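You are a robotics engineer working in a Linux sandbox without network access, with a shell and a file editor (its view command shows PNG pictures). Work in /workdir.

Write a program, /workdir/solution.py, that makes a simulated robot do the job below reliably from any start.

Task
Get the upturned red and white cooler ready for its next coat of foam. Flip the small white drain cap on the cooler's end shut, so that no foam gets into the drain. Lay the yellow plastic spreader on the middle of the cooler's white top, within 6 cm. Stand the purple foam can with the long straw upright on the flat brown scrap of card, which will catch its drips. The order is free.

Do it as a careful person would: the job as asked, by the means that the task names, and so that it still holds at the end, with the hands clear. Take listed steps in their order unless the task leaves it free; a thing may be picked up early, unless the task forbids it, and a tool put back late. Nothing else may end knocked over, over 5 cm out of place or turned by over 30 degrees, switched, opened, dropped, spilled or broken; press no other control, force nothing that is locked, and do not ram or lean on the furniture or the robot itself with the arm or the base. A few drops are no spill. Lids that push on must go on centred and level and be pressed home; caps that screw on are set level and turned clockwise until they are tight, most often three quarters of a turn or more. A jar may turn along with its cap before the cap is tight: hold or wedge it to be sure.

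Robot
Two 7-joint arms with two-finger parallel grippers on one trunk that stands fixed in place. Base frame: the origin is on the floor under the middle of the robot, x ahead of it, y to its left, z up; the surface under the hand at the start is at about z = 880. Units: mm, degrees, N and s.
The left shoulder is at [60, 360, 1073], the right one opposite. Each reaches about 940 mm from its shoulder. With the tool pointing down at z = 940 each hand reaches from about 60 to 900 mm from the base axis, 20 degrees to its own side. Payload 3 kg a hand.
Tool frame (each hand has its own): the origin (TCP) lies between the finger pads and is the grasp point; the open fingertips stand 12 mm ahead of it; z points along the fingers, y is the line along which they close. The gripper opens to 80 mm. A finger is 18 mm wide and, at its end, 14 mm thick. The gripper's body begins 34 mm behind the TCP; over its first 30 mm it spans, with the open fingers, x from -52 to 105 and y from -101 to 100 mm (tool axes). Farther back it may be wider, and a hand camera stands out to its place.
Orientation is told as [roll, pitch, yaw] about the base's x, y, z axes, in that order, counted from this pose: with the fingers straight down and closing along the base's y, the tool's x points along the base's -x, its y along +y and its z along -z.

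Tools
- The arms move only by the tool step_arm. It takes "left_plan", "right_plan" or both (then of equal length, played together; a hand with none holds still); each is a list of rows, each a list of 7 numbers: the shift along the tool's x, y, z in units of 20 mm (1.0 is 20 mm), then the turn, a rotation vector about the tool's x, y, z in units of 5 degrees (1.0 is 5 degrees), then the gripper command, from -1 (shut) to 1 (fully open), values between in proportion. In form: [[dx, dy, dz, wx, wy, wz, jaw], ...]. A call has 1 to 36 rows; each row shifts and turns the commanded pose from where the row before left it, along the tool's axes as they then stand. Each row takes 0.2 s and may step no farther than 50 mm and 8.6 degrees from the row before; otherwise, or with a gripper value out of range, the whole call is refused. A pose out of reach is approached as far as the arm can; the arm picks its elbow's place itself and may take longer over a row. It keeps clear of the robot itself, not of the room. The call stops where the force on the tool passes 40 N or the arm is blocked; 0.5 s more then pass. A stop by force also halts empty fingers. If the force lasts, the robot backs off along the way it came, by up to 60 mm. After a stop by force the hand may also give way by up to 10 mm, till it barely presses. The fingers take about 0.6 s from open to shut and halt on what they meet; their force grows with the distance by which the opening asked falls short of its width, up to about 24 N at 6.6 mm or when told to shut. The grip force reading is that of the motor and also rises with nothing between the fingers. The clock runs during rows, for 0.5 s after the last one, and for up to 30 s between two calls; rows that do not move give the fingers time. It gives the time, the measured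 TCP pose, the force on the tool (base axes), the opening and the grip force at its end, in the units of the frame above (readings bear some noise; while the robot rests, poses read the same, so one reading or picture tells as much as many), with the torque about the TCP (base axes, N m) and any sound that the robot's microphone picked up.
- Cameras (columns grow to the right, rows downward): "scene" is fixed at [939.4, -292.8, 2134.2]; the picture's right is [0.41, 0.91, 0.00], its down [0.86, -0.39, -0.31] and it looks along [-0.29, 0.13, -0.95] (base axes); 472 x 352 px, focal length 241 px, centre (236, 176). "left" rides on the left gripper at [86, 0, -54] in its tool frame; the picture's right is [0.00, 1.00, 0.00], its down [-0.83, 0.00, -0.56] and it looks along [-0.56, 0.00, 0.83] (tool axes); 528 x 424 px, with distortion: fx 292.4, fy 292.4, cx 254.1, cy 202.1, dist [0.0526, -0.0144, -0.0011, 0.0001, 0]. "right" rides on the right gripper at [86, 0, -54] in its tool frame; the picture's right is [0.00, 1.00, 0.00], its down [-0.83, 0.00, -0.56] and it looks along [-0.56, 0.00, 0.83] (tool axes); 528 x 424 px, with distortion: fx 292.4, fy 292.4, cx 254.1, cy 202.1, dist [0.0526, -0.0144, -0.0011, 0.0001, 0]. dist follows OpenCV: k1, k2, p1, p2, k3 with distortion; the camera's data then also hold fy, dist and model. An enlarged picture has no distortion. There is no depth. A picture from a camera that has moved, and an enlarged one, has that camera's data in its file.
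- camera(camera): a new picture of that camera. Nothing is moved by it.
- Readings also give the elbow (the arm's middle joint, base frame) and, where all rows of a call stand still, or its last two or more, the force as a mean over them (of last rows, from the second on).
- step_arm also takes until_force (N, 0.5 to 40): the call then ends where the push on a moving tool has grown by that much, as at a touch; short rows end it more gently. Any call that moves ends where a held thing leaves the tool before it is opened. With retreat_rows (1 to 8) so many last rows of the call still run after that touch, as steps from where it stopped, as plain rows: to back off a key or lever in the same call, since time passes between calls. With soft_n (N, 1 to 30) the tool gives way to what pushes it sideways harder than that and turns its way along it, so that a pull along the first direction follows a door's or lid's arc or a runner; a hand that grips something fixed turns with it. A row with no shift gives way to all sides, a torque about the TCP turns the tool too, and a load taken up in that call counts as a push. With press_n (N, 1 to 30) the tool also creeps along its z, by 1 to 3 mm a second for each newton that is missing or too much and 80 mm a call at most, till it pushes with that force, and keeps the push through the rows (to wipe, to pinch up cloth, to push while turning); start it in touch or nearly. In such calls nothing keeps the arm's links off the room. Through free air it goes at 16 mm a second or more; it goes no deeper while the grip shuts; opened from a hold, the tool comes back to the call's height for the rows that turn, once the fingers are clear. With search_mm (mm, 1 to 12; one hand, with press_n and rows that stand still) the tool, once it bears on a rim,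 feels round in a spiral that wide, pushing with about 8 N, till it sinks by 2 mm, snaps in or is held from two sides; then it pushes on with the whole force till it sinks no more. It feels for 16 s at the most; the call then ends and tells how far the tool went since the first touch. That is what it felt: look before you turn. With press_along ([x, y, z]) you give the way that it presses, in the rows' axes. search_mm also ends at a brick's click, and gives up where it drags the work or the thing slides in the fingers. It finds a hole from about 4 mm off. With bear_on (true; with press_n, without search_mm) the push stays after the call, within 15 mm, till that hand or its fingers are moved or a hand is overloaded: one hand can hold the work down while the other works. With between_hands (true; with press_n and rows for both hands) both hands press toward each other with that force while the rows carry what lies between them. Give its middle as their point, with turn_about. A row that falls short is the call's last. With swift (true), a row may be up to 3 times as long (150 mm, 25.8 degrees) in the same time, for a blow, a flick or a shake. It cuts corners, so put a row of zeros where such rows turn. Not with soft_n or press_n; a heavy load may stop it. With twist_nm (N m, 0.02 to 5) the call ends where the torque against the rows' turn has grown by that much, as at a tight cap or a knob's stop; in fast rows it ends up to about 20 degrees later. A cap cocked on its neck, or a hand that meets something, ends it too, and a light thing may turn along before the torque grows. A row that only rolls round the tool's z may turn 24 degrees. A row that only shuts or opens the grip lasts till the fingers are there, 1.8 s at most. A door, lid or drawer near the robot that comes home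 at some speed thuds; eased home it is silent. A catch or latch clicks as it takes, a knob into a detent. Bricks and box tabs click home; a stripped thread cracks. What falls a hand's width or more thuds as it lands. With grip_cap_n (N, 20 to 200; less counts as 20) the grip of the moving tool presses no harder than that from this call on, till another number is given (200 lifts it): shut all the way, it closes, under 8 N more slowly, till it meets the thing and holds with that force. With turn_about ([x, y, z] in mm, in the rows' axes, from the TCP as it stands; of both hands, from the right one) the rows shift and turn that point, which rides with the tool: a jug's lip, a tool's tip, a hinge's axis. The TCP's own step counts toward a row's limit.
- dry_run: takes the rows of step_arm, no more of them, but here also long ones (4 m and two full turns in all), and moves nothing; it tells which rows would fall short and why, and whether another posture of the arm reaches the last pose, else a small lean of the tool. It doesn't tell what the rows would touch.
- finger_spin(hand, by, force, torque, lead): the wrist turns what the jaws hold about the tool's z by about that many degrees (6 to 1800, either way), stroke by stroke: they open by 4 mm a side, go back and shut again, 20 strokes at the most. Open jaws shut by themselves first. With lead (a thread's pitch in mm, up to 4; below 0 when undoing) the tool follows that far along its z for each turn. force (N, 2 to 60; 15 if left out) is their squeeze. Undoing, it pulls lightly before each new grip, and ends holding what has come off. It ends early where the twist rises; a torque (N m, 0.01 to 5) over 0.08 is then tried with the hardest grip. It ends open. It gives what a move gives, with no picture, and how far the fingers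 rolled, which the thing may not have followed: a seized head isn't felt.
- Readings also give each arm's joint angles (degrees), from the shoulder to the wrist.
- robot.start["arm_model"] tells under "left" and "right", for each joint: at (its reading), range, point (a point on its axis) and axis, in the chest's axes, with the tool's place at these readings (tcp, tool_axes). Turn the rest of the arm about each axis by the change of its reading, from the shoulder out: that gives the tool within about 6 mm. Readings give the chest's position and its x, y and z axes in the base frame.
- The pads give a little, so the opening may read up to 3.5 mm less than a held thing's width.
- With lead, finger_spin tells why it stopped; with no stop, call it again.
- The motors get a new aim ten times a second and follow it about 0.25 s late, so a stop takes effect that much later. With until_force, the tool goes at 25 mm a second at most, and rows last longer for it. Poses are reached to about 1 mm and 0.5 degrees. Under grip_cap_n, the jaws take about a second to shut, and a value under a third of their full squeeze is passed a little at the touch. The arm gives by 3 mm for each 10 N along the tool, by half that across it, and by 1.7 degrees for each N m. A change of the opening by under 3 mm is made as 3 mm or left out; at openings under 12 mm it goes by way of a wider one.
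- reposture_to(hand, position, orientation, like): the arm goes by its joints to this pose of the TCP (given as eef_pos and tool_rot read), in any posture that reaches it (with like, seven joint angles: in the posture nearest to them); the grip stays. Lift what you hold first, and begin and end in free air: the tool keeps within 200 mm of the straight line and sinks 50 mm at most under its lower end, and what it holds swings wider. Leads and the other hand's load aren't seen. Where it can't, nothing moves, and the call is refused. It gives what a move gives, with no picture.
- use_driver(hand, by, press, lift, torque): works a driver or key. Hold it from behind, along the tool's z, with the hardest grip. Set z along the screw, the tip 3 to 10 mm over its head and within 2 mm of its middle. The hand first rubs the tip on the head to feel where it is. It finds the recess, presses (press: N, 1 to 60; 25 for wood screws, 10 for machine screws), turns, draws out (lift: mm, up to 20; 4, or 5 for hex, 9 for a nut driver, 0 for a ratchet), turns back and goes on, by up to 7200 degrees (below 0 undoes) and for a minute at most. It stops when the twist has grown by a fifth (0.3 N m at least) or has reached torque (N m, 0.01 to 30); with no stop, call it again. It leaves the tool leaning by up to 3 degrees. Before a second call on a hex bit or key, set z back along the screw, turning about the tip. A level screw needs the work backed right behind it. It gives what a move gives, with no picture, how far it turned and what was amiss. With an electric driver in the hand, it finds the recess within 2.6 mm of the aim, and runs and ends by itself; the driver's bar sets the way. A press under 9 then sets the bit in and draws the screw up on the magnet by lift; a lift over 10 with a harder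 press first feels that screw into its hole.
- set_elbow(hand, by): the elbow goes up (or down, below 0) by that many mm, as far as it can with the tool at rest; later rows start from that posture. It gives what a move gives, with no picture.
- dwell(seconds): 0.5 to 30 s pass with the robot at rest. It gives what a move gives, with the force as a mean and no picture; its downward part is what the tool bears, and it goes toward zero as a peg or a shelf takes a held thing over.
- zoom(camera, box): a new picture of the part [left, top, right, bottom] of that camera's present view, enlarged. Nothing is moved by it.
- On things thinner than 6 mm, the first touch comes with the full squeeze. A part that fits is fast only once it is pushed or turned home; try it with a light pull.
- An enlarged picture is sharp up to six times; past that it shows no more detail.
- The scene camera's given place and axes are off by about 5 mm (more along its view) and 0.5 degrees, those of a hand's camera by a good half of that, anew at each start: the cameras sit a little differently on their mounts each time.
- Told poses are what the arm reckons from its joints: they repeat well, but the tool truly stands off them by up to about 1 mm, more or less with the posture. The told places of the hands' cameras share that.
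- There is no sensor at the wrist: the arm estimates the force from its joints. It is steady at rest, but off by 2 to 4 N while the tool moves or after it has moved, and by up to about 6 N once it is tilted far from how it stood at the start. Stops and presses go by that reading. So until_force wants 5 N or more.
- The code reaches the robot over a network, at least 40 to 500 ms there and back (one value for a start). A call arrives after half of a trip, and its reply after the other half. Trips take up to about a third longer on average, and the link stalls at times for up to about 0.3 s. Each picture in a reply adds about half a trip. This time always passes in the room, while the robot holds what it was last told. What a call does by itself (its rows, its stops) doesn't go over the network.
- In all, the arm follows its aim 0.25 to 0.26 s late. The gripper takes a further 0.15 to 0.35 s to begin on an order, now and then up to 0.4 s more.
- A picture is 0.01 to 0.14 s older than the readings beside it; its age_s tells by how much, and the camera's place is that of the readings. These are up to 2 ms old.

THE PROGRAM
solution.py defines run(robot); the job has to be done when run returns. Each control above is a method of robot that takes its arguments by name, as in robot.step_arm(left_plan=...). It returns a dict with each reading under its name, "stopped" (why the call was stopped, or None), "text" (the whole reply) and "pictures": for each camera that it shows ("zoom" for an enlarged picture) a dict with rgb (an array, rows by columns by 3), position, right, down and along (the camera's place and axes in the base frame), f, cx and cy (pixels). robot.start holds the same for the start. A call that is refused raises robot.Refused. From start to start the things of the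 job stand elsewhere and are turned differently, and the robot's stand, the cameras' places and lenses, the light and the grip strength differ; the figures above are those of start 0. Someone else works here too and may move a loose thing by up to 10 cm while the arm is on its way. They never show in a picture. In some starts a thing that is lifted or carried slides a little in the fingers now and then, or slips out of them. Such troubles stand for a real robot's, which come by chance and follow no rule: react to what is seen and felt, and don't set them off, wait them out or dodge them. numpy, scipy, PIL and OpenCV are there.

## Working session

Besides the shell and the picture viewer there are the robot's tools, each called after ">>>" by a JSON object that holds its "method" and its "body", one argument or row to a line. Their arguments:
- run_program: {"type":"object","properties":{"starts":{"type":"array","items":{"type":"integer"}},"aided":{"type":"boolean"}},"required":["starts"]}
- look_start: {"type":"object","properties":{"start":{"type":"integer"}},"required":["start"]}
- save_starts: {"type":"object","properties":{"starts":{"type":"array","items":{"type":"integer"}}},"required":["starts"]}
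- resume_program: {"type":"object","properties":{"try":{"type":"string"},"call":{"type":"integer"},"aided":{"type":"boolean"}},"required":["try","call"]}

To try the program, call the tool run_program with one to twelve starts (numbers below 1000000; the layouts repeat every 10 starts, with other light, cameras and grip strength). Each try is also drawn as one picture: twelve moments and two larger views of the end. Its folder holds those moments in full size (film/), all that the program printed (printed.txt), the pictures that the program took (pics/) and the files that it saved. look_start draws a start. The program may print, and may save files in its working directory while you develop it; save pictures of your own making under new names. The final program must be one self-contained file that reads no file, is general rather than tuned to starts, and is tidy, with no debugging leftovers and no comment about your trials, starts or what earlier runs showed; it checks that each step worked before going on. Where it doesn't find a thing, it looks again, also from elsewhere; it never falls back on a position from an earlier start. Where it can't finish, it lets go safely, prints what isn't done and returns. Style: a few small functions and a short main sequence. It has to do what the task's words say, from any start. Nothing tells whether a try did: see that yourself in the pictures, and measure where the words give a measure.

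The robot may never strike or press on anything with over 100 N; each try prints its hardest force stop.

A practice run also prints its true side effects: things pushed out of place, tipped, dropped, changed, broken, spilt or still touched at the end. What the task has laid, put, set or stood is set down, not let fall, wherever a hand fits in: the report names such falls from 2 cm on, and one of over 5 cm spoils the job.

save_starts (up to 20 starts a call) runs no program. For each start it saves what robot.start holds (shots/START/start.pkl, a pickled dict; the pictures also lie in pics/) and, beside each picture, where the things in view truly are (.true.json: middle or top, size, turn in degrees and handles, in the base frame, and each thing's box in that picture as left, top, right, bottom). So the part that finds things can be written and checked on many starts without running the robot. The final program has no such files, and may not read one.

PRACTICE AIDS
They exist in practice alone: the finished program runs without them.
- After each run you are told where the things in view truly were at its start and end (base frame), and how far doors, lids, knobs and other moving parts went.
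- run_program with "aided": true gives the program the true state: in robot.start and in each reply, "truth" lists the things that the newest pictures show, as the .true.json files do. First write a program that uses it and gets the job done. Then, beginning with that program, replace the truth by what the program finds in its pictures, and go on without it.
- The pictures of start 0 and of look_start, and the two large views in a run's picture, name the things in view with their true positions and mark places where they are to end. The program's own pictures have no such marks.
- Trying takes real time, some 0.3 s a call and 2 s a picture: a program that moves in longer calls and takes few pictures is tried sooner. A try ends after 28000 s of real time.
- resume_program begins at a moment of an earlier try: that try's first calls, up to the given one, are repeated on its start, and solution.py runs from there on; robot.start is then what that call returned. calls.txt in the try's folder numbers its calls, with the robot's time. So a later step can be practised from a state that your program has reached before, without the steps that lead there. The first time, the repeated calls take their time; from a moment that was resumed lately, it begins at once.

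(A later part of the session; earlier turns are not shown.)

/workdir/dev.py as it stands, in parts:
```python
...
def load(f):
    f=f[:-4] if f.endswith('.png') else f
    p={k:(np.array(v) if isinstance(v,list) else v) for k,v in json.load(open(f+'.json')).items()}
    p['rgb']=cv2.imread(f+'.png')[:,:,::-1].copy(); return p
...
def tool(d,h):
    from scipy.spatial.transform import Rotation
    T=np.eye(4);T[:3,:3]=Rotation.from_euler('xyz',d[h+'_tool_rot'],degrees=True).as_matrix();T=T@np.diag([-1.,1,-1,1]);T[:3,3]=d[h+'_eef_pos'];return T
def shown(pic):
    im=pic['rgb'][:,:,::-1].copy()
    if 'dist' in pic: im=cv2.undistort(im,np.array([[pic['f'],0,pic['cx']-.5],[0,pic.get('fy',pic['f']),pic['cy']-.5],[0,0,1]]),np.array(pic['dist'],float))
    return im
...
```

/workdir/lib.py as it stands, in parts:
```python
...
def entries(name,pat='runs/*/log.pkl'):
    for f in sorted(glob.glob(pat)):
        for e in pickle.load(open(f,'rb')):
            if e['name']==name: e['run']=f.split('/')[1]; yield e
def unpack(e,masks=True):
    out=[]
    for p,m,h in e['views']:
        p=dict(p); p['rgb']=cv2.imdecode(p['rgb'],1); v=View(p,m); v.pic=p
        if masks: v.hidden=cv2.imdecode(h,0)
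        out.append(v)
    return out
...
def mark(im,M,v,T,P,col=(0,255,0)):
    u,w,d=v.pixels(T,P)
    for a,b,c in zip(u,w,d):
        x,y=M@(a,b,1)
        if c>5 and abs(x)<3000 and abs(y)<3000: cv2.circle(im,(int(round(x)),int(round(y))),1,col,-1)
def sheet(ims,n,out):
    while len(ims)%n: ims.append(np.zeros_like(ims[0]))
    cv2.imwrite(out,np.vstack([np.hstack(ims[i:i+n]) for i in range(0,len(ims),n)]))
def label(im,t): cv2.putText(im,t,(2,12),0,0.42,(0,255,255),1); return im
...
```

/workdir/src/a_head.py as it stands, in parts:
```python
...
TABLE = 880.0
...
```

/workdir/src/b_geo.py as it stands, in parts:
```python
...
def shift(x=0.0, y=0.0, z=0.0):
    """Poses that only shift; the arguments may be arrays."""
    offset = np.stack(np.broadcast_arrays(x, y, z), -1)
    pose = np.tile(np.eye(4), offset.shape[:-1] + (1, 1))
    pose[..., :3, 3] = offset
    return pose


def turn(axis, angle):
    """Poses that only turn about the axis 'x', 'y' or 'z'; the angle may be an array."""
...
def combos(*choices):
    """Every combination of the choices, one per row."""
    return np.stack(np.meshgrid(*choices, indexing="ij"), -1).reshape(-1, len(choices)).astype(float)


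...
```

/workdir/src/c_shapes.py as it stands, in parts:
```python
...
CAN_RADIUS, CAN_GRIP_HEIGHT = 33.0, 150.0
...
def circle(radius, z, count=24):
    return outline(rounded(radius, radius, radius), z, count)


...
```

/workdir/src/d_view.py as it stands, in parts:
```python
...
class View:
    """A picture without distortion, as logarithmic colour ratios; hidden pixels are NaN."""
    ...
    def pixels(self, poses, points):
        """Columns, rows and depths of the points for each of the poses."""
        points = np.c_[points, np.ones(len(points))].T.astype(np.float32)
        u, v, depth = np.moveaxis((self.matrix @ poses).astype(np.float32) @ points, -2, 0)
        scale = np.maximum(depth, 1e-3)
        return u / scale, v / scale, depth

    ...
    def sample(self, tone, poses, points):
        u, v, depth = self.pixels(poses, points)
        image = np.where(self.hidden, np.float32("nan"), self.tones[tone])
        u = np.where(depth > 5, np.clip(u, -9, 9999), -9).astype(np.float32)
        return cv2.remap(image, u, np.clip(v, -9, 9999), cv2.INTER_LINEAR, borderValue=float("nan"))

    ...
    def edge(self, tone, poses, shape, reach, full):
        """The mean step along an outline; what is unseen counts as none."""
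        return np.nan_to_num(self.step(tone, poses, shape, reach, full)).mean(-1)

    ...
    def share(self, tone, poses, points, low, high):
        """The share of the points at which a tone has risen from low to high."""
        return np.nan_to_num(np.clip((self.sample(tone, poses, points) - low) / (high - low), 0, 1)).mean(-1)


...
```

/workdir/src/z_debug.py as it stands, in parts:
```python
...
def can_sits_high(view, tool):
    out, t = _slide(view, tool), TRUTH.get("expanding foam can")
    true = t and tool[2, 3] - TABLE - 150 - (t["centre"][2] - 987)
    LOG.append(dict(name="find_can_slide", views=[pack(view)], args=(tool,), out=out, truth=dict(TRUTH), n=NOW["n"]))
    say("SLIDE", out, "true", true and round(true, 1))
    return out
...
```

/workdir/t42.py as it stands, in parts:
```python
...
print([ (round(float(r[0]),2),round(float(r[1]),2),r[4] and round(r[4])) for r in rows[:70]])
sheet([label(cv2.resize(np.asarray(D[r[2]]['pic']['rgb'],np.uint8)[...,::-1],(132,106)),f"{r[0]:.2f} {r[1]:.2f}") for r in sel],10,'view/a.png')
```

>>> {"method": "run_program", "body": {
  "starts": [41208,700452],
  "aided": true
}}

```text
start 41208: the program ran to its end; ended at 645 s after 322 calls; force stops 0; side effects: none; picture: runs/028_start41208/film.png
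truly, at the start (base frame, mm): drain cap middle [512.0, 34.0, 1132.0], turned to 132.0 degrees (shut 0.0, open 140.0); plastic spreader middle [483.0, -311.0, 884.0], turned 173.0 degrees; steel-belted cooler middle [769.0, -165.0, 1052.0], turned 106.0 degrees; expanding foam can middle [456.0, 194.0, 987.0], turned -174.0 degrees; scrap card middle [538.0, 295.0, 881.0], turned -175.0 degrees; straw tip middle [546.0, 203.0, 1218.0], slid to 0.0 (shut 0.0, open 8.0); foam trigger middle [474.0, 196.0, 1133.0], slid to -0.0 (shut 0.0, open 4.0)
truly, at the end (base frame, mm): drain cap middle [526.0, 14.0, 1130.0], turned to -0.0 degrees (shut 0.0, open 140.0); plastic spreader middle [755.0, -170.0, 1198.0], turned -27.0 degrees; steel-belted cooler middle [769.0, -164.0, 1052.0], turned 106.0 degrees; expanding foam can middle [537.0, 292.0, 989.0], turned 156.0 degrees; scrap card middle [538.0, 295.0, 881.0], turned -175.0 degrees; lid middle [490.0, 620.0, 953.0], turned 90.0 degrees
truly, parts that move: drain cap turns from 0 (shut) to 140 (open) degrees: 132 at the start, -0 to 132 on the way, -0 at the end; straw tip slides from 0 (shut) to 8 (open) mm: 0 at the start, 0 to 0 on the way, -0 at the end; foam trigger slides from 0 (shut) to 4 (open) mm: -0 at the start, -0 to -0 on the way, -0 at the end; cleaner spray bottle trigger turns from 0 (shut) to 20 (open) degrees: -0 at the start, -0 to -0 on the way, -0 at the end; drain end carrying handle turns from 0 (shut) to 168 (open) degrees: -0 at the start, -0 to -0 on the way, -0 at the end; cooler lid turns from 0 (shut) to 100 (open) degrees: -0 at the start, -0 to -0 on the way, -0 at the end
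Trying to stand the can on the card: it keeps sliding in the fingers
Trying to stand the can on the card: it keeps sliding in the fingers
All done.

start 700452: the program ran to its end; ended at 214 s after 127 calls; force stops 0; side effects: none; picture: runs/028_start700452/film.png
truly, at the start (base frame, mm): drain cap middle [612.0, 34.0, 1132.0], turned to 132.0 degrees (shut 0.0, open 140.0); plastic spreader middle [610.0, -262.0, 884.0], turned 158.0 degrees; steel-belted cooler middle [869.0, -165.0, 1052.0], turned 106.0 degrees; expanding foam can middle [576.0, 295.0, 987.0], turned 160.0 degrees; scrap card middle [609.0, 161.0, 881.0], turned -81.0 degrees
truly, at the end (base frame, mm): drain cap middle [627.0, 15.0, 1130.0], turned to -0.0 degrees (shut 0.0, open 140.0); plastic spreader middle [860.0, -167.0, 1198.0], turned -165.0 degrees; steel-belted cooler middle [870.0, -164.0, 1052.0], turned 106.0 degrees; expanding foam can middle [614.0, 156.0, 989.0], turned 124.0 degrees; scrap card middle [609.0, 161.0, 881.0], turned -81.0 degrees; lid middle [590.0, 620.0, 953.0], turned 90.0 degrees; straw tip middle [664.0, 81.0, 1221.0], slid to -0.0 (shut 0.0, open 8.0); cleaner spray bottle middle [600.0, 770.0, 992.0], turned 110.0 degrees
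truly, parts that move: drain cap turns from 0 (shut) to 140 (open) degrees: 132 at the start, -0 to 132 on the way, -0 at the end; foam trigger slides from 0 (shut) to 4 (open) mm: -0 at the start, -0 to -0 on the way, -0 at the end; straw tip slides from 0 (shut) to 8 (open) mm: 0 at the start, 0 to 0 on the way, -0 at the end; cleaner spray bottle trigger turns from 0 (shut) to 20 (open) degrees: -0 at the start, -0 to -0 on the way, -0 at the end; drain end carrying handle turns from 0 (shut) to 168 (open) degrees: -0 at the start, -0 to -0 on the way, -0 at the end; cooler lid turns from 0 (shut) to 100 (open) degrees: -0 at the start, -0 to -0 on the way, -0 at the end
All done.
```

```bash
cd /workdir && grep -c SLIDE runs/028_start41208/log.txt; grep -E "SLIDE|TROUBLE|plan |TRUTH" runs/028_start41208/log.txt | cut -c1-170 | head -90; grep -E "SLIDE|TROUBLE" runs/028_start700452/log.txt
cat > t45.py <<'EOF'
from lib import *
rim, arc = circle(34.5, 189.5, 40), circle(CAN_RADIUS, 186, 40)[0]; arc = arc[arc[:, 0] > 20]
up=np.array((0,0,1))
slide, y, z = combos(np.arange(-5, 8), (-2, 0, 2), (2, 3.5, 5, 6.5, 8)).T
ims=[]
for e in entries('find_can_slide','runs/028*/log.pkl'):
    v=unpack(e)[0]; poses=e['args'][0]@shift(-150-slide,y,z)@turn("y",90)
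    a=v.edge("red",poses,(arc,up),1.5,0.25); b=-v.edge("red",poses,rim,1.5,0.2); c=-v.edge("light",poses,(arc,up),1.5,0.5)
    k=(a+b+c).argmax()
    im=shown(v.pic).copy(); M=np.array([[1,0,0],[0,1,0.]]); mark(im,M,v,poses[k],rim[0]); mark(im,M,v,poses[k],arc,(0,0,255))
    ims.append(label(cv2.resize(im,(264,212)),f"{e['n']} {a[k]:.2f} {b[k]:.2f} {c[k]:.2f} {e['out']}"))
print(len(ims)); sheet(ims[::2][:20],5,'view/a.png')
EOF
OMP_NUM_THREADS=1 python t45.py
```

```text
31
[  0    0.0] plan Job.park left [[-62.2  42.5 654.2 -22.9]] [ 50.6 -49.  -51.8  85.1 -21.5 128.9 -47.5] room [30.] 1.1s
[  2    6.3] plan Job.look_at right [[ 30.   43.1 484.8   5.6]] [62.1 12.9 13.7 64.2 -9.8 91.9 48.1] room [30.] 1.0s
[  5   10.1] plan Job.look_at right [[ 14.7  30.7 190.1 -30.7]] [ 71.1  -8.8 -16.  113.4 -36.6  68.3  30.6] room [30.] 1.0s
[  7   15.3] plan Job.look_at right [[ 27.7  80.3 197.3 -99.3]] [ 43.3   5.8  13.7  92.5 -38.   87.8 -63.4] room [30.] 1.0s
[ 10   22.2] plan shut_cap right [[53.2  5.8]] [-16.6 -42.2  64.6 138.   34.6  16.    7. ] room [25.3] 2.3s
[ 15   37.7]    TRUTH drain cap [512.0, 34.0, 1132.0] -> [512.0, 34.0, 1132.0] None None 131.5
[ 16   45.9]    TRUTH drain cap [512.0, 34.0, 1132.0] -> [511.0, 21.0, 1133.0] None None 73.0
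[ 17   53.0]    TRUTH drain cap [511.0, 21.0, 1133.0] -> [526.0, 14.0, 1130.0] None None -0.0
[ 19   57.9] plan Job.look_at right [[ 15.1  28.9 191.9  40.8]] [ -0.1 -29.8  35.9 135.8  44.7  36.4  22.5] room [30.] 1.2s
[ 21   60.6] plan Job.look_at right [[  4.3  80.6 204.5  56.1]] [22.7  2.5  4.9 94.1 29.9 83.  73.4] room [29.6] 0.9s
[ 28   65.7] plan Job.look_at right [[ 32.7  45.3 479.3  71.4]] [-13.1 -47.7 -26.9 138.6  21.9 102.9  -1.6] room [30.] 0.9s
[ 34   76.7] plan lay_spreader right [[ -3.6   9.2  15.3   0.6 -24.6  15.9]] [-33.4 -15.3  30.7 100.6   8.7 107.9   3.8] room [23.5] 4.2s
[ 45  108.5]    TRUTH plastic spreader [483.0, -311.0, 884.0] -> [482.0, -318.0, 884.0] 172.0 0 None
[ 46  112.2]    TRUTH plastic spreader [482.0, -318.0, 884.0] -> [483.0, -320.0, 1233.0] 170.0 0 None
[ 47  119.8]    TRUTH plastic spreader [483.0, -320.0, 1233.0] -> [755.0, -171.0, 1228.0] -27.0 0 None
[ 48  123.1]    TRUTH plastic spreader [755.0, -171.0, 1228.0] -> [755.0, -170.0, 1204.0] -27.0 0 None
[ 49  126.6]    TRUTH plastic spreader [755.0, -170.0, 1204.0] -> [754.0, -170.0, 1198.0] -27.0 0 None
[ 53  130.7] plan Job.look_at right [[ 37.8  45.8 487.5 -78.4]] [  9.5 -44.2  51.9 112.  -10.6  78.6 -44.1] room [30.] 1.0s
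[ 59  137.9] plan stand_can right [[ 41.1 111.6 -12.7  -6.3]] [ 112.5  -32.3  -44.6  127.1  -78.7   38.3 -110.3] room [7.5] 2.6s
[ 72  165.5]    TRUTH expanding foam can [456.0, 194.0, 987.0] -> [457.0, 194.0, 1020.0] -174.0 0 None
[ 73  165.5] SLIDE False true -0.7
[ 74  169.8]    TRUTH expanding foam can [457.0, 194.0, 1020.0] -> [457.0, 194.0, 992.0] -177.0 0 None
[ 75  172.5]    TRUTH expanding foam can [457.0, 194.0, 992.0] -> [457.0, 194.0, 987.0] -177.0 0 None
[ 79  179.9]    TRUTH expanding foam can [456.0, 194.0, 987.0] -> [456.0, 193.0, 1018.0] -177.0 0 None
[ 80  179.9] SLIDE False true 0.5
[ 81  184.1]    TRUTH expanding foam can [456.0, 193.0, 1018.0] -> [456.0, 193.0, 994.0] -177.0 0 None
[ 82  187.1]    TRUTH expanding foam can [456.0, 193.0, 994.0] -> [456.0, 193.0, 987.0] -177.0 0 None
[ 86  194.4]    TRUTH expanding foam can [456.0, 193.0, 987.0] -> [456.0, 193.0, 1018.0] -178.0 0 None
[ 87  194.4] SLIDE False true 0.9
[ 88  198.9]    TRUTH expanding foam can [456.0, 193.0, 1018.0] -> [456.0, 194.0, 987.0] -176.0 0 None
[ 94  210.3]    TRUTH expanding foam can [455.0, 193.0, 987.0] -> [455.0, 193.0, 1020.0] -176.0 0 None
[ 95  210.3] SLIDE False true -0.2
[ 96  214.5]    TRUTH expanding foam can [455.0, 193.0, 1020.0] -> [455.0, 192.0, 994.0] -176.0 0 None
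[ 97  217.5]    TRUTH expanding foam can [455.0, 192.0, 994.0] -> [455.0, 192.0, 987.0] -176.0 0 None
[101  224.9]    TRUTH expanding foam can [455.0, 192.0, 987.0] -> [454.0, 192.0, 1019.0] -176.0 0 None
[102  224.9] SLIDE False true 0.6
[103  229.1]    TRUTH expanding foam can [454.0, 192.0, 1018.0] -> [455.0, 192.0, 993.0] -176.0 0 None
[104  232.2]    TRUTH expanding foam can [455.0, 192.0, 993.0] -> [455.0, 192.0, 987.0] -176.0 0 None
[108  240.5]    TRUTH expanding foam can [455.0, 192.0, 987.0] -> [454.0, 191.0, 996.0] -177.0 0 None
[109  240.5] SLIDE False true 22.9
[110  243.5]    TRUTH expanding foam can [454.0, 191.0, 996.0] -> [454.0, 191.0, 987.0] -177.0 0 None
[115  252.9] TROUBLE it keeps sliding in the fingers
[116  254.9]    TRUTH expanding foam can [454.0, 192.0, 987.0] -> [454.0, 192.0, 1019.0] -177.0 0 None
[117  254.9] SLIDE False true 0.9
[118  259.1]    TRUTH expanding foam can [454.0, 192.0, 1018.0] -> [455.0, 192.0, 994.0] -177.0 0 None
[119  262.1]    TRUTH expanding foam can [455.0, 192.0, 994.0] -> [454.0, 192.0, 987.0] -177.0 0 None
[123  269.6]    TRUTH expanding foam can [454.0, 192.0, 987.0] -> [454.0, 191.0, 1004.0] -177.0 0 None
[124  269.6] SLIDE False true 14.7
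[125  273.5]    TRUTH expanding foam can [454.0, 191.0, 1004.0] -> [454.0, 191.0, 987.0] -177.0 0 None
[131  284.7]    TRUTH expanding foam can [453.0, 191.0, 987.0] -> [454.0, 191.0, 1019.0] -177.0 0 None
[132  284.7] SLIDE False true -0.3
[133  288.9]    TRUTH expanding foam can [454.0, 191.0, 1019.0] -> [454.0, 191.0, 994.0] -177.0 0 None
[134  292.1]    TRUTH expanding foam can [454.0, 191.0, 994.0] -> [453.0, 191.0, 987.0] -177.0 0 None
[138  299.4]    TRUTH expanding foam can [453.0, 191.0, 987.0] -> [454.0, 190.0, 1018.0] -177.0 0 None
[139  299.4] SLIDE False true -0.5
[140  303.6]    TRUTH expanding foam can [454.0, 190.0, 1019.0] -> [454.0, 190.0, 994.0] -177.0 0 None
[141  306.7]    TRUTH expanding foam can [454.0, 190.0, 994.0] -> [454.0, 191.0, 987.0] -177.0 0 None
[145  314.0]    TRUTH expanding foam can [453.0, 191.0, 987.0] -> [454.0, 191.0, 1018.0] -177.0 0 None
[146  314.0] SLIDE False true 0.5
[147  318.2]    TRUTH expanding foam can [454.0, 191.0, 1018.0] -> [454.0, 192.0, 994.0] -177.0 0 None
[148  321.2]    TRUTH expanding foam can [454.0, 192.0, 994.0] -> [454.0, 192.0, 987.0] -177.0 0 None
[152  328.5]    TRUTH expanding foam can [454.0, 192.0, 987.0] -> [455.0, 193.0, 1019.0] -177.0 0 None
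[153  328.5] SLIDE False true -0.1
[154  332.7]    TRUTH expanding foam can [455.0, 193.0, 1019.0] -> [455.0, 192.0, 990.0] -177.0 0 None
[155  335.1]    TRUTH expanding foam can [455.0, 192.0, 990.0] -> [455.0, 193.0, 987.0] -177.0 0 None
[159  342.2] TROUBLE it keeps sliding in the fingers
[162  349.7] plan Job.look_at right [[ 35.1  45.2 476.6 -62.7]] [  7.3 -33.9  55.7 102.8 -11.1  87.8 -25.7] room [30.] 1.2s
[168  355.5] plan stand_can right [[ 33.8 117.7 -18.2   4.3]] [  60.1  -21.3    0.3  128.3  -56.7   27.5 -112.3] room [5.5] 2.9s
[181  383.5]    TRUTH expanding foam can [454.0, 192.0, 987.0] -> [455.0, 192.0, 1018.0] -177.0 0 None
[182  383.5] SLIDE True true 0.3
[183  386.1]    TRUTH expanding foam can [455.0, 192.0, 1018.0] -> [477.0, 217.0, 1019.0] 179.0 1 None
[184  386.1] SLIDE True true -0.1
[185  388.7]    TRUTH expanding foam can [477.0, 217.0, 1019.0] -> [501.0, 242.0, 1018.0] 174.0 0 None
[186  388.7] SLIDE False true -0.1
[187  392.7]    TRUTH expanding foam can [501.0, 242.0, 1018.0] -> [501.0, 242.0, 994.0] 174.0 0 None
[188  395.5]    TRUTH expanding foam can [501.0, 242.0, 994.0] -> [501.0, 242.0, 989.0] 174.0 0 None
[189  397.6]    TRUTH expanding foam can [501.0, 242.0, 989.0] -> [502.0, 238.0, 989.0] 174.0 3 None
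[191  400.9]    TRUTH expanding foam can [502.0, 237.0, 989.0] -> [501.0, 242.0, 989.0] 174.0 0 None
[192  402.8]    TRUTH expanding foam can [501.0, 242.0, 989.0] -> [500.0, 243.0, 1020.0] 175.0 0 None
[193  402.8] SLIDE False true -2.0
[194  406.8]    TRUTH expanding foam can [500.0, 243.0, 1020.0] -> [500.0, 243.0, 997.0] 175.0 0 None
[195  409.9]    TRUTH expanding foam can [500.0, 243.0, 997.0] -> [500.0, 243.0, 989.0] 174.0 0 None
[196  412.1]    TRUTH expanding foam can [500.0, 243.0, 989.0] -> [501.0, 238.0, 989.0] 175.0 3 None
[198  415.3]    TRUTH expanding foam can [501.0, 238.0, 989.0] -> [500.0, 242.0, 989.0] 174.0 1 None
[199  417.2]    TRUTH expanding foam can [500.0, 242.0, 989.0] -> [499.0, 242.0, 1020.0] 174.0 1 None
[200  417.2] SLIDE False true -2.0
[201  421.3]    TRUTH expanding foam can [499.0, 242.0, 1020.0] -> [499.0, 242.0, 996.0] 174.0 1 None
[202  424.6]    TRUTH expanding foam can [499.0, 242.0, 996.0] -> [500.0, 242.0, 989.0] 174.0 1 None
[203  426.7]    TRUTH expanding foam can [500.0, 242.0, 989.0] -> [500.0, 237.0, 989.0] 174.0 3 None
[205  429.9]    TRUTH expanding foam can [500.0, 237.0, 989.0] -> [499.0, 242.0, 989.0] 174.0 0 None
[ 72  131.6] SLIDE False true 0.4
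[ 79  144.7] SLIDE False true 33.9
[ 87  156.3] SLIDE False true 0.5
[ 94  169.2] SLIDE False true 1.1
[101  180.9] SLIDE True true 0.6
[103  183.1] SLIDE True true 0.5
[105  185.3] SLIDE True true -0.2
[107  187.5] SLIDE True true 0.6
[109  189.7] SLIDE True true 0.0
40
```

View /workdir/view/a.png

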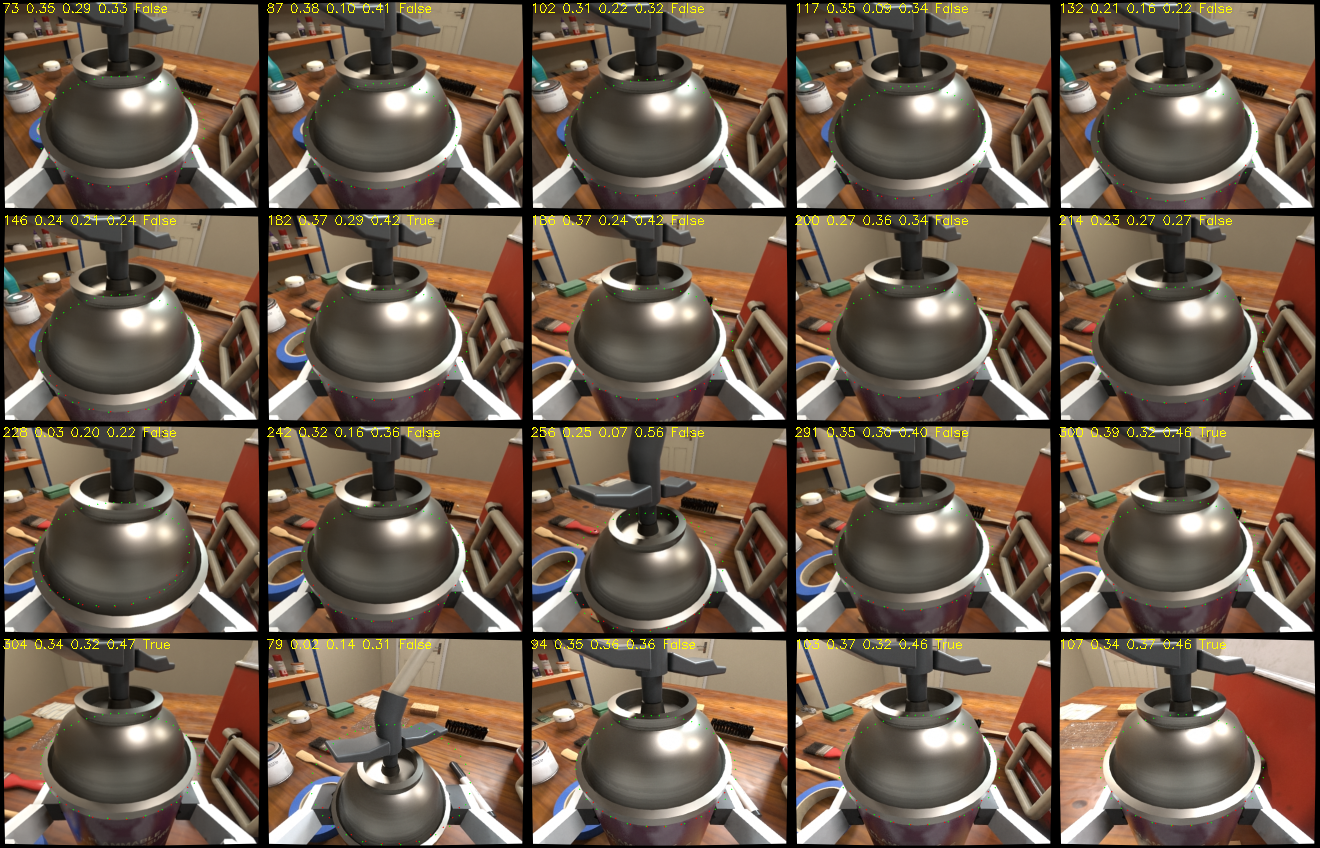

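```bash
cd /workdir && cat t41.py; cat > t46.py <<'EOF'
from lib import *
rim, arc = circle(34.5, 189.5, 40), circle(CAN_RADIUS, 186, 40)[0]; arc = arc[arc[:, 0] > 20]
up=np.array((0,0,1))
def sc(v,tool,Z):
    slide, y, z = combos(np.arange(-5, 8), (-2, 0, 2), Z).T
    poses=tool@shift(-150-slide,y,z)@turn("y",90)
    a=v.edge("red",poses,(arc,up),1.5,0.25); b=-v.edge("red",poses,rim,1.5,0.2); c=-v.edge("light",poses,(arc,up),1.5,0.5)
    k=(a+b+c).argmax(); return round(float((a+b+c).max()/3),2),int(slide[k]),float(z[k])
for e in entries('find_can_slide','runs/028*/log.pkl'):
    t=e['truth']['expanding foam can']; tool=e['args'][0]; true=tool[2, 3] - TABLE - 150 - (t["centre"][2] - 987)
    print(e['n'],round(true),sc(unpack(e)[0],tool,(2,3.5,5,6.5,8)),sc(unpack(e,False)[0],tool,(2,3.5,5,6.5,8)),sc(unpack(e,False)[0],tool,np.arange(-4,12.)))
EOF
OMP_NUM_THREADS=1 python t46.py
```

```text
from lib import *
import json,os
def loadpic(f):
    j=json.load(open(f[:-4]+'.json')); j=j.get('camera',j) if isinstance(j.get('camera'),dict) else j
    j=dict(j); j['rgb']=cv2.imread(f)[...,::-1].copy(); return j
def tool_of(p):
    T=np.eye(4); T[:3,:3]=np.c_[-np.array(p['down']),p['right'],p['along']]; T[:3,3]=p['position']; return T@np.linalg.inv(CAMERA)
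D=[]
for d in sorted(glob.glob('runs/02[467]_*')):
    p0=loadpic(d+'/pics/000_right.png'); m=find_mount_error(View(p0),tool_of(p0))
    for f in sorted(glob.glob(d+'/pics/*_right.png')):
        p=loadpic(f); T=tool_of(p)
        if abs(T[2,2])<0.05 and 175<T[2,3]-TABLE<190: D.append(dict(run=d[5:],f=f,pic=p,tool=T,mount=T[:3,:3]@m,true=None))
for f in sorted(glob.glob("runs/*/exp.pkl")):
    d=f.split('/')[1]; st=pickle.load(open(f"runs/018_{d[4:]}/log.pkl","rb"))
    mount=[e for e in st if e['name']=='find_can' and len(e['views'])==1][-1]['views'][0][1]
    for tag,pose,w,pic,can in pickle.load(open(f,"rb")):
        D.append(dict(run=d,f=str(tag),pic=dict(pic),tool=pose,mount=mount,true=pose[2,3]-TABLE-150-(can[0]['centre'][2]-987)))
pickle.dump(D,open('held.pkl','wb')); print(len(D))
73 -1 (0.32, -2, 3.5) (0.54, -3, 3.5) (0.53, -4, 3.0)
80 0 (0.32, -2, 3.5) (0.48, -5, 2.0) (0.49, 0, 4.0)
87 1 (0.29, 5, 5.0) (0.49, -1, 2.0) (0.51, 1, 3.0)
95 0 (0.29, -1, 2.0) (0.49, -1, 2.0) (0.49, -1, 2.0)
102 1 (0.29, 0, 2.0) (0.46, 0, 2.0) (0.46, -3, 1.0)
109 23 (0.11, -1, 2.0) (0.19, -2, 8.0) (0.27, -3, 1.0)
117 1 (0.26, 6, 3.5) (0.47, 2, 2.0) (0.47, 2, 2.0)
124 15 (0.13, 6, 8.0) (0.21, -3, 3.5) (0.32, 1, -1.0)
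132 0 (0.2, 4, 2.0) (0.34, 4, 2.0) (0.42, -3, -1.0)
139 0 (0.2, 4, 2.0) (0.34, 4, 2.0) (0.45, -4, -1.0)
146 0 (0.23, 2, 2.0) (0.4, 3, 2.0) (0.44, 0, 1.0)
153 0 (0.27, -2, 2.0) (0.47, -1, 2.0) (0.47, -1, 2.0)
182 0 (0.36, -1, 3.5) (0.46, -5, 2.0) (0.48, 0, 4.0)
184 0 (0.38, 0, 5.0) (0.54, 0, 5.0) (0.54, 0, 5.0)
186 0 (0.34, -2, 3.5) (0.5, 1, 5.0) (0.5, 1, 5.0)
193 -2 (0.34, -2, 5.0) (0.5, -5, 3.5) (0.48, -4, 4.0)
200 -2 (0.32, -3, 3.5) (0.51, -3, 3.5) (0.49, -2, 4.0)
207 -2 (0.32, -2, 3.5) (0.47, -5, 2.0) (0.47, -5, 2.0)
214 -2 (0.26, -3, 2.0) (0.43, -3, 2.0) (0.48, -5, 1.0)
221 -3 (0.2, 4, 3.5) (0.32, 2, 2.0) (0.45, -3, 0.0)
228 -2 (0.15, 1, 6.5) (0.2, -2, 3.5) (0.42, -2, -2.0)
235 0 (0.19, 5, 2.0) (0.29, 5, 2.0) (0.42, 1, 0.0)
242 0 (0.28, 1, 2.0) (0.45, 1, 2.0) (0.47, -2, 1.0)
249 -1 (0.16, -1, 5.0) (0.19, -4, 3.5) (0.42, 0, -1.0)
256 16 (0.29, 7, 2.0) (0.47, 6, 2.0) (0.47, 6, 2.0)
264 1 (0.34, -1, 3.5) (0.5, -1, 3.5) (0.51, 0, 4.0)
291 1 (0.35, 1, 5.0) (0.51, 1, 5.0) (0.51, 1, 5.0)
298 0 (0.4, 0, 5.0) (0.54, 0, 5.0) (0.54, 0, 5.0)
300 1 (0.39, -1, 5.0) (0.51, -3, 3.5) (0.54, 1, 6.0)
302 0 (0.39, 0, 5.0) (0.53, 0, 5.0) (0.53, 0, 5.0)
304 1 (0.38, 0, 6.5) (0.53, 1, 6.5) (0.54, 0, 6.0)
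72 0 (0.34, 0, 5.0) (0.47, 0, 5.0) (0.52, -2, 4.0)
79 34 (0.16, 5, 3.5) (0.25, 5, 3.5) (0.24, 7, 4.0)
87 0 (0.35, 1, 8.0) (0.51, 1, 8.0) (0.51, 1, 8.0)
94 1 (0.36, 0, 6.5) (0.53, -4, 5.0) (0.53, -4, 5.0)
101 1 (0.38, -1, 6.5) (0.52, 0, 6.5) (0.52, 1, 7.0)
103 0 (0.38, 0, 6.5) (0.51, 0, 6.5) (0.51, -5, 4.0)
105 0 (0.36, 0, 6.5) (0.53, 0, 6.5) (0.52, -1, 6.0)
107 1 (0.39, -1, 6.5) (0.57, -1, 6.5) (0.6, -2, 6.0)
109 0 (0.41, 0, 6.5) (0.62, 0, 6.5) (0.65, -2, 6.0)
```

```bash
cd /workdir && cat > t47.py <<'EOF'
from lib import *
rim, arc = circle(34.5, 189.5, 40), circle(CAN_RADIUS, 186, 40)[0]; arc = arc[arc[:, 0] > 20]
up=np.array((0,0,1))
def sc(v,tool,S,Y,Z):
    slide, y, z = combos(S, Y, Z).T
    poses=tool@shift(-150-slide,y,z)@turn("y",90)
    a=v.edge("red",poses,(arc,up),1.5,0.25); b=-v.edge("red",poses,rim,1.5,0.2); c=-v.edge("light",poses,(arc,up),1.5,0.5)
    return float((a+b+c).max()/3)
items=[]
for e in entries('find_can_slide','runs/028*/log.pkl'):
    t=e['truth']['expanding foam can']; tool=e['args'][0]; true=tool[2, 3] - TABLE - 150 - (t["centre"][2] - 987)
    items.append((unpack(e,False)[0],tool,true,e['run']))
for e in pickle.load(open('held.pkl','rb')):
    v=View(e['pic'],e['mount']); v.pic=e['pic']; items.append((v,e['tool'],e['true'],e['run']))
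for S,Y,Z in ((np.arange(-5,8),(-2,0,2),(2,3.5,5,6.5,8)),(np.arange(-5,6),(-2,0,2),np.arange(-1,10.)),(np.arange(-5,6),(-1.5,0,1.5),np.arange(0,9.)),(np.arange(-6,7),np.arange(-2,3),np.arange(-2,10.))):
    r=sorted([(sc(v,T,S,Y,Z),t,i) for i,(v,T,t,run) in enumerate(items)],key=lambda a:a[0])
    print(' '.join(f"{a:.2f}:{'?' if t is None else round(t)}" for a,t,i in r[:60])); print()
    if len(Z)==11: keep=r
sheet([label(cv2.resize(np.asarray(items[i][0].pic['rgb'],np.uint8)[...,::-1],(132,106)),f"{a:.2f} {'' if t is None else round(t)}") for a,t,i in keep[:60]],10,'view/a.png')
EOF
OMP_NUM_THREADS=1 python t47.py
```

```text
0.13:? 0.14:37 0.15:18 0.15:56 0.15:20 0.15:55 0.16:20 0.17:19 0.17:30 0.17:37 0.18:29 0.18:? 0.18:31 0.19:23 0.19:-1 0.19:19 0.19:19 0.19:30 0.20:-2 0.20:21 0.21:15 0.22:? 0.22:18 0.22:? 0.22:30 0.24:? 0.25:18 0.25:? 0.25:34 0.29:? 0.29:0 0.32:-3 0.34:0 0.34:0 0.38:? 0.40:18 0.40:0 0.43:-2 0.43:20 0.43:18 0.44:18 0.44:? 0.45:0 0.46:1 0.46:18 0.46:0 0.47:0 0.47:? 0.47:0 0.47:? 0.47:11 0.47:-2 0.47:16 0.47:22 0.47:1 0.48:0 0.48:18 0.48:10 0.49:1 0.49:?

0.17:37 0.17:37 0.17:55 0.19:56 0.20:30 0.21:30 0.22:29 0.23:31 0.23:34 0.23:? 0.23:? 0.24:? 0.25:? 0.26:? 0.27:23 0.29:? 0.32:20 0.32:15 0.32:30 0.33:-2 0.33:21 0.36:19 0.37:20 0.38:? 0.39:18 0.39:19 0.40:? 0.40:18 0.40:18 0.42:-1 0.42:0 0.42:0 0.43:16 0.44:? 0.44:19 0.44:0 0.45:0 0.45:-3 0.46:18 0.46:22 0.46:18 0.46:1 0.47:11 0.47:0 0.47:10 0.47:-2 0.47:0 0.47:20 0.47:1 0.48:0 0.48:18 0.48:-2 0.48:-2 0.49:18 0.49:0 0.49:18 0.49:-2 0.49:0 0.49:18 0.49:0

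0.17:37 0.17:30 0.17:30 0.19:29 0.19:37 0.20:55 0.20:? 0.20:56 0.21:31 0.23:34 0.23:? 0.23:23 0.24:? 0.24:? 0.24:-2 0.25:? 0.25:? 0.28:? 0.28:20 0.31:30 0.32:15 0.32:21 0.33:20 0.33:19 0.35:18 0.36:-1 0.36:18 0.37:19 0.40:? 0.40:19 0.42:18 0.43:18 0.43:18 0.43:16 0.43:18 0.44:18 0.44:22 0.44:0 0.44:? 0.45:18 0.46:-3 0.46:18 0.47:? 0.47:11 0.47:10 0.47:? 0.47:0 0.49:0 0.49:-2 0.49:18 0.50:0 0.50:1 0.50:0 0.50:-2 0.50:0 0.50:? 0.50:0 0.50:? 0.50:? 0.50:?

0.21:37 0.22:29 0.22:37 0.23:55 0.23:31 0.23:34 0.24:56 0.24:? 0.24:30 0.25:? 0.25:? 0.25:? 0.27:23 0.28:? 0.29:? 0.33:15 0.34:30 0.36:21 0.38:? 0.39:19 0.39:18 0.39:20 0.39:19 0.39:20 0.40:30 0.40:? 0.40:18 0.42:-2 0.42:-1 0.42:0 0.44:18 0.44:19 0.45:-3 0.47:? 0.47:11 0.47:16 0.47:0 0.47:22 0.48:18 0.48:10 0.48:20 0.48:18 0.49:18 0.49:18 0.49:0 0.49:18 0.49:1 0.50:-2 0.50:-2 0.50:0 0.50:18 0.50:? 0.50:? 0.51:? 0.51:? 0.51:0 0.51:18 0.51:0 0.51:? 0.51:?
```

View /workdir/view/a.png

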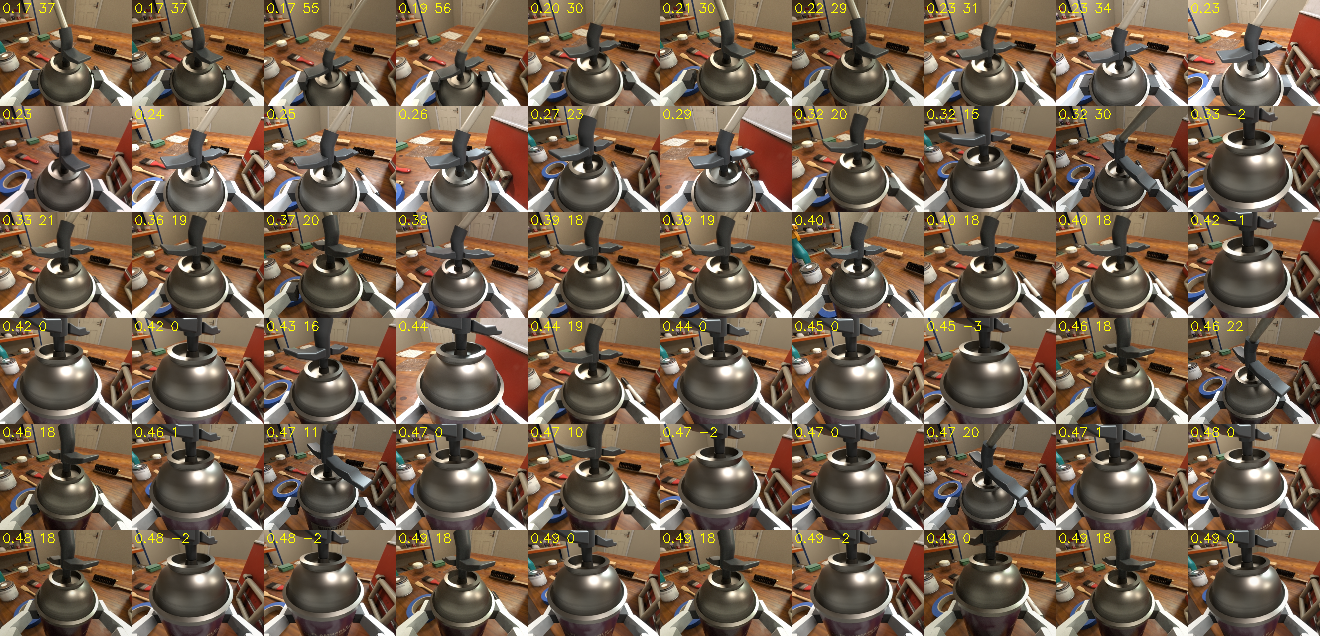

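```bash
cd /workdir && cat > t48.py <<'EOF'
from lib import *
items=[]
for e in entries('find_can_slide','runs/028*/log.pkl'):
    t=e['truth']['expanding foam can']; tool=e['args'][0]; true=tool[2, 3] - TABLE - 150 - (t["centre"][2] - 987)
    items.append((unpack(e)[0],tool,true,e['run']))
for e in pickle.load(open('held.pkl','rb')):
    v=View(e['pic'],e['mount']); v.pic=e['pic']; items.append((v,e['tool'],e['true'],e['run']))
def pts(X,Y): return np.array([(x,s*y,z) for x,z in X for y in Y for s in (-1,1)],float)
# in the tool frame: x up (from the TCP), y across, z ahead
for name,P in (('A',np.c_[combos((44,47,50),(-22,-19,-16,16,19,22)),np.full(18,5)]),
               ('B',np.c_[combos((42,45,48),(-27,-24,-21,21,24,27)),np.full(18,5)]),
               ('C',np.c_[combos((46,49,52),(-22,-19,-16,16,19,22)),np.full(18,5)]),
               ('D',np.c_[combos((42,46,50),(-24,-21,-18,18,21,24)),np.full(18,5)])):
    r=sorted([(float(np.nanmedian(v.sample("red",T,P))),float(v.share("red",T,P,0.4,0.25)),t,i) for i,(v,T,t,run) in enumerate(items)],key=lambda a:a[1])
    print(name,' '.join(f"{b:.2f}/{a:.2f}:{'?' if t is None else round(t)}" for a,b,t,i in r[:50])); print()
    if name=='D': keep=r; PP=P
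ims=[]
for a,b,t,i in keep[:60]:
    v,T=items[i][:2]; im=shown(v.pic).copy(); u,w,d=v.pixels(T,PP)
    for x,y in zip(u,w): cv2.circle(im,(int(x),int(y)),4,(0,255,0),-1)
    ims.append(label(cv2.resize(im,(132,106),interpolation=cv2.INTER_AREA),f"{b:.2f} {'' if t is None else round(t)}"))
sheet(ims,10,'view/a.png')
EOF
OMP_NUM_THREADS=1 python t48.py
```

```text
Traceback (most recent call last):
  File "/workdir/t48.py", line 14, in <module>
    r=sorted([(float(np.nanmedian(v.sample("red",T,P))),float(v.share("red",T,P,0.4,0.25)),t,i) for i,(v,T,t,run) in enumerate(items)],key=lambda a:a[1])
                                                        ~~~~~^^^^^^^^^^^^^^^^^^^^^^^^^^^^^
TypeError: only length-1 arrays can be converted to Python scalars
```

View /workdir/view/a.png

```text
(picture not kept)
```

```bash
cd /workdir && sed -i 's/v.sample("red",T,P)/v.sample("red",T[None],P)/; s/float(v.share("red",T,P,0.4,0.25))/float(v.share("red",T[None],P,0.4,0.25)[0])/' t48.py && OMP_NUM_THREADS=1 python t48.py
```

```text
A 0.03/0.44:37 0.04/0.42:37 0.11/0.41:? 0.16/0.44:55 0.18/0.43:56 0.20/0.40:30 0.24/0.41:30 0.25/0.42:19 0.25/0.42:18 0.26/0.42:18 0.26/0.42:18 0.27/0.41:18 0.27/0.40:29 0.28/0.42:18 0.29/0.42:19 0.30/0.41:18 0.30/0.41:20 0.31/0.40:18 0.31/0.42:18 0.31/0.42:18 0.33/0.42:18 0.33/0.42:19 0.34/0.41:21 0.35/0.40:20 0.35/0.42:? 0.35/0.38:16 0.44/0.42:15 0.45/0.34:22 0.51/0.20:23 0.56/0.26:34 0.59/0.30:20 0.63/0.07:30 0.64/0.17:31 0.68/0.03:? 0.70/0.25:? 0.74/0.05:? 0.80/0.04:? 0.80/0.20:10 0.85/0.19:10 0.85/0.11:? 0.88/0.06:? 0.90/0.04:11 0.94/0.05:? 1.00/0.08:-1 1.00/0.07:0 1.00/0.07:1 1.00/0.07:0 1.00/0.07:1 1.00/0.06:1 1.00/0.06:0

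B 0.00/0.44:? 0.05/0.45:19 0.06/0.46:20 0.06/0.45:18 0.07/0.45:20 0.07/0.44:18 0.07/0.44:18 0.08/0.42:56 0.08/0.43:55 0.09/0.46:18 0.11/0.44:18 0.11/0.43:? 0.11/0.42:21 0.12/0.41:16 0.13/0.43:18 0.14/0.45:37 0.15/0.45:37 0.15/0.42:19 0.15/0.43:18 0.15/0.40:30 0.16/0.44:18 0.17/0.47:15 0.17/0.44:18 0.19/0.40:19 0.22/0.41:18 0.24/0.41:30 0.27/0.41:22 0.32/0.40:? 0.33/0.41:29 0.39/0.37:10 0.41/0.39:31 0.44/0.37:34 0.48/0.35:30 0.49/0.35:20 0.49/0.35:? 0.49/0.32:10 0.50/0.28:23 0.53/0.24:? 0.55/0.25:? 0.63/0.30:? 0.80/0.09:11 0.81/0.21:? 0.84/0.15:? 0.87/0.20:? 0.89/0.12:? 0.90/0.11:? 0.92/0.14:? 0.92/0.13:? 0.92/0.13:? 0.93/0.15:?

C 0.04/0.45:37 0.09/0.45:37 0.11/0.43:30 0.14/0.41:30 0.16/0.41:? 0.17/0.44:18 0.17/0.43:18 0.17/0.44:18 0.17/0.44:18 0.17/0.44:55 0.18/0.42:29 0.19/0.44:56 0.22/0.44:18 0.23/0.43:18 0.24/0.43:18 0.24/0.42:18 0.25/0.42:18 0.25/0.42:19 0.26/0.42:19 0.27/0.41:18 0.29/0.42:19 0.31/0.45:15 0.34/0.36:22 0.35/0.40:20 0.38/0.42:21 0.38/0.37:20 0.38/0.37:16 0.45/0.34:20 0.47/0.36:? 0.50/0.27:23 0.63/0.28:34 0.64/0.20:10 0.64/0.08:? 0.65/0.24:10 0.67/0.24:30 0.70/0.04:? 0.72/0.09:31 0.72/0.27:? 0.75/0.13:? 0.78/0.08:? 0.85/0.03:11 0.89/0.06:? 0.95/0.13:-1 0.98/0.13:-2 0.98/0.07:? 1.00/0.12:? 1.00/0.10:? 1.00/0.10:? 1.00/0.10:? 1.00/0.13:?

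D 0.02/0.45:37 0.02/0.45:37 0.13/0.45:56 0.13/0.42:? 0.13/0.45:55 0.14/0.44:18 0.14/0.41:19 0.16/0.44:18 0.16/0.41:20 0.17/0.44:18 0.19/0.44:18 0.19/0.44:18 0.19/0.43:18 0.21/0.42:18 0.21/0.41:18 0.22/0.40:18 0.23/0.38:30 0.24/0.43:? 0.26/0.40:30 0.27/0.39:16 0.28/0.40:18 0.29/0.39:21 0.31/0.40:19 0.32/0.40:19 0.33/0.38:20 0.33/0.39:29 0.40/0.37:22 0.43/0.42:15 0.49/0.34:34 0.51/0.21:23 0.54/0.28:30 0.54/0.29:? 0.54/0.34:20 0.60/0.13:31 0.61/0.05:? 0.63/0.24:10 0.66/0.22:10 0.68/0.09:? 0.75/0.06:? 0.83/0.11:? 0.83/0.06:11 0.85/0.09:? 0.89/0.07:? 0.94/0.11:? 0.94/0.10:? 0.99/0.16:? 0.99/0.14:? 0.99/0.10:? 1.00/0.14:? 1.00/0.11:?
```

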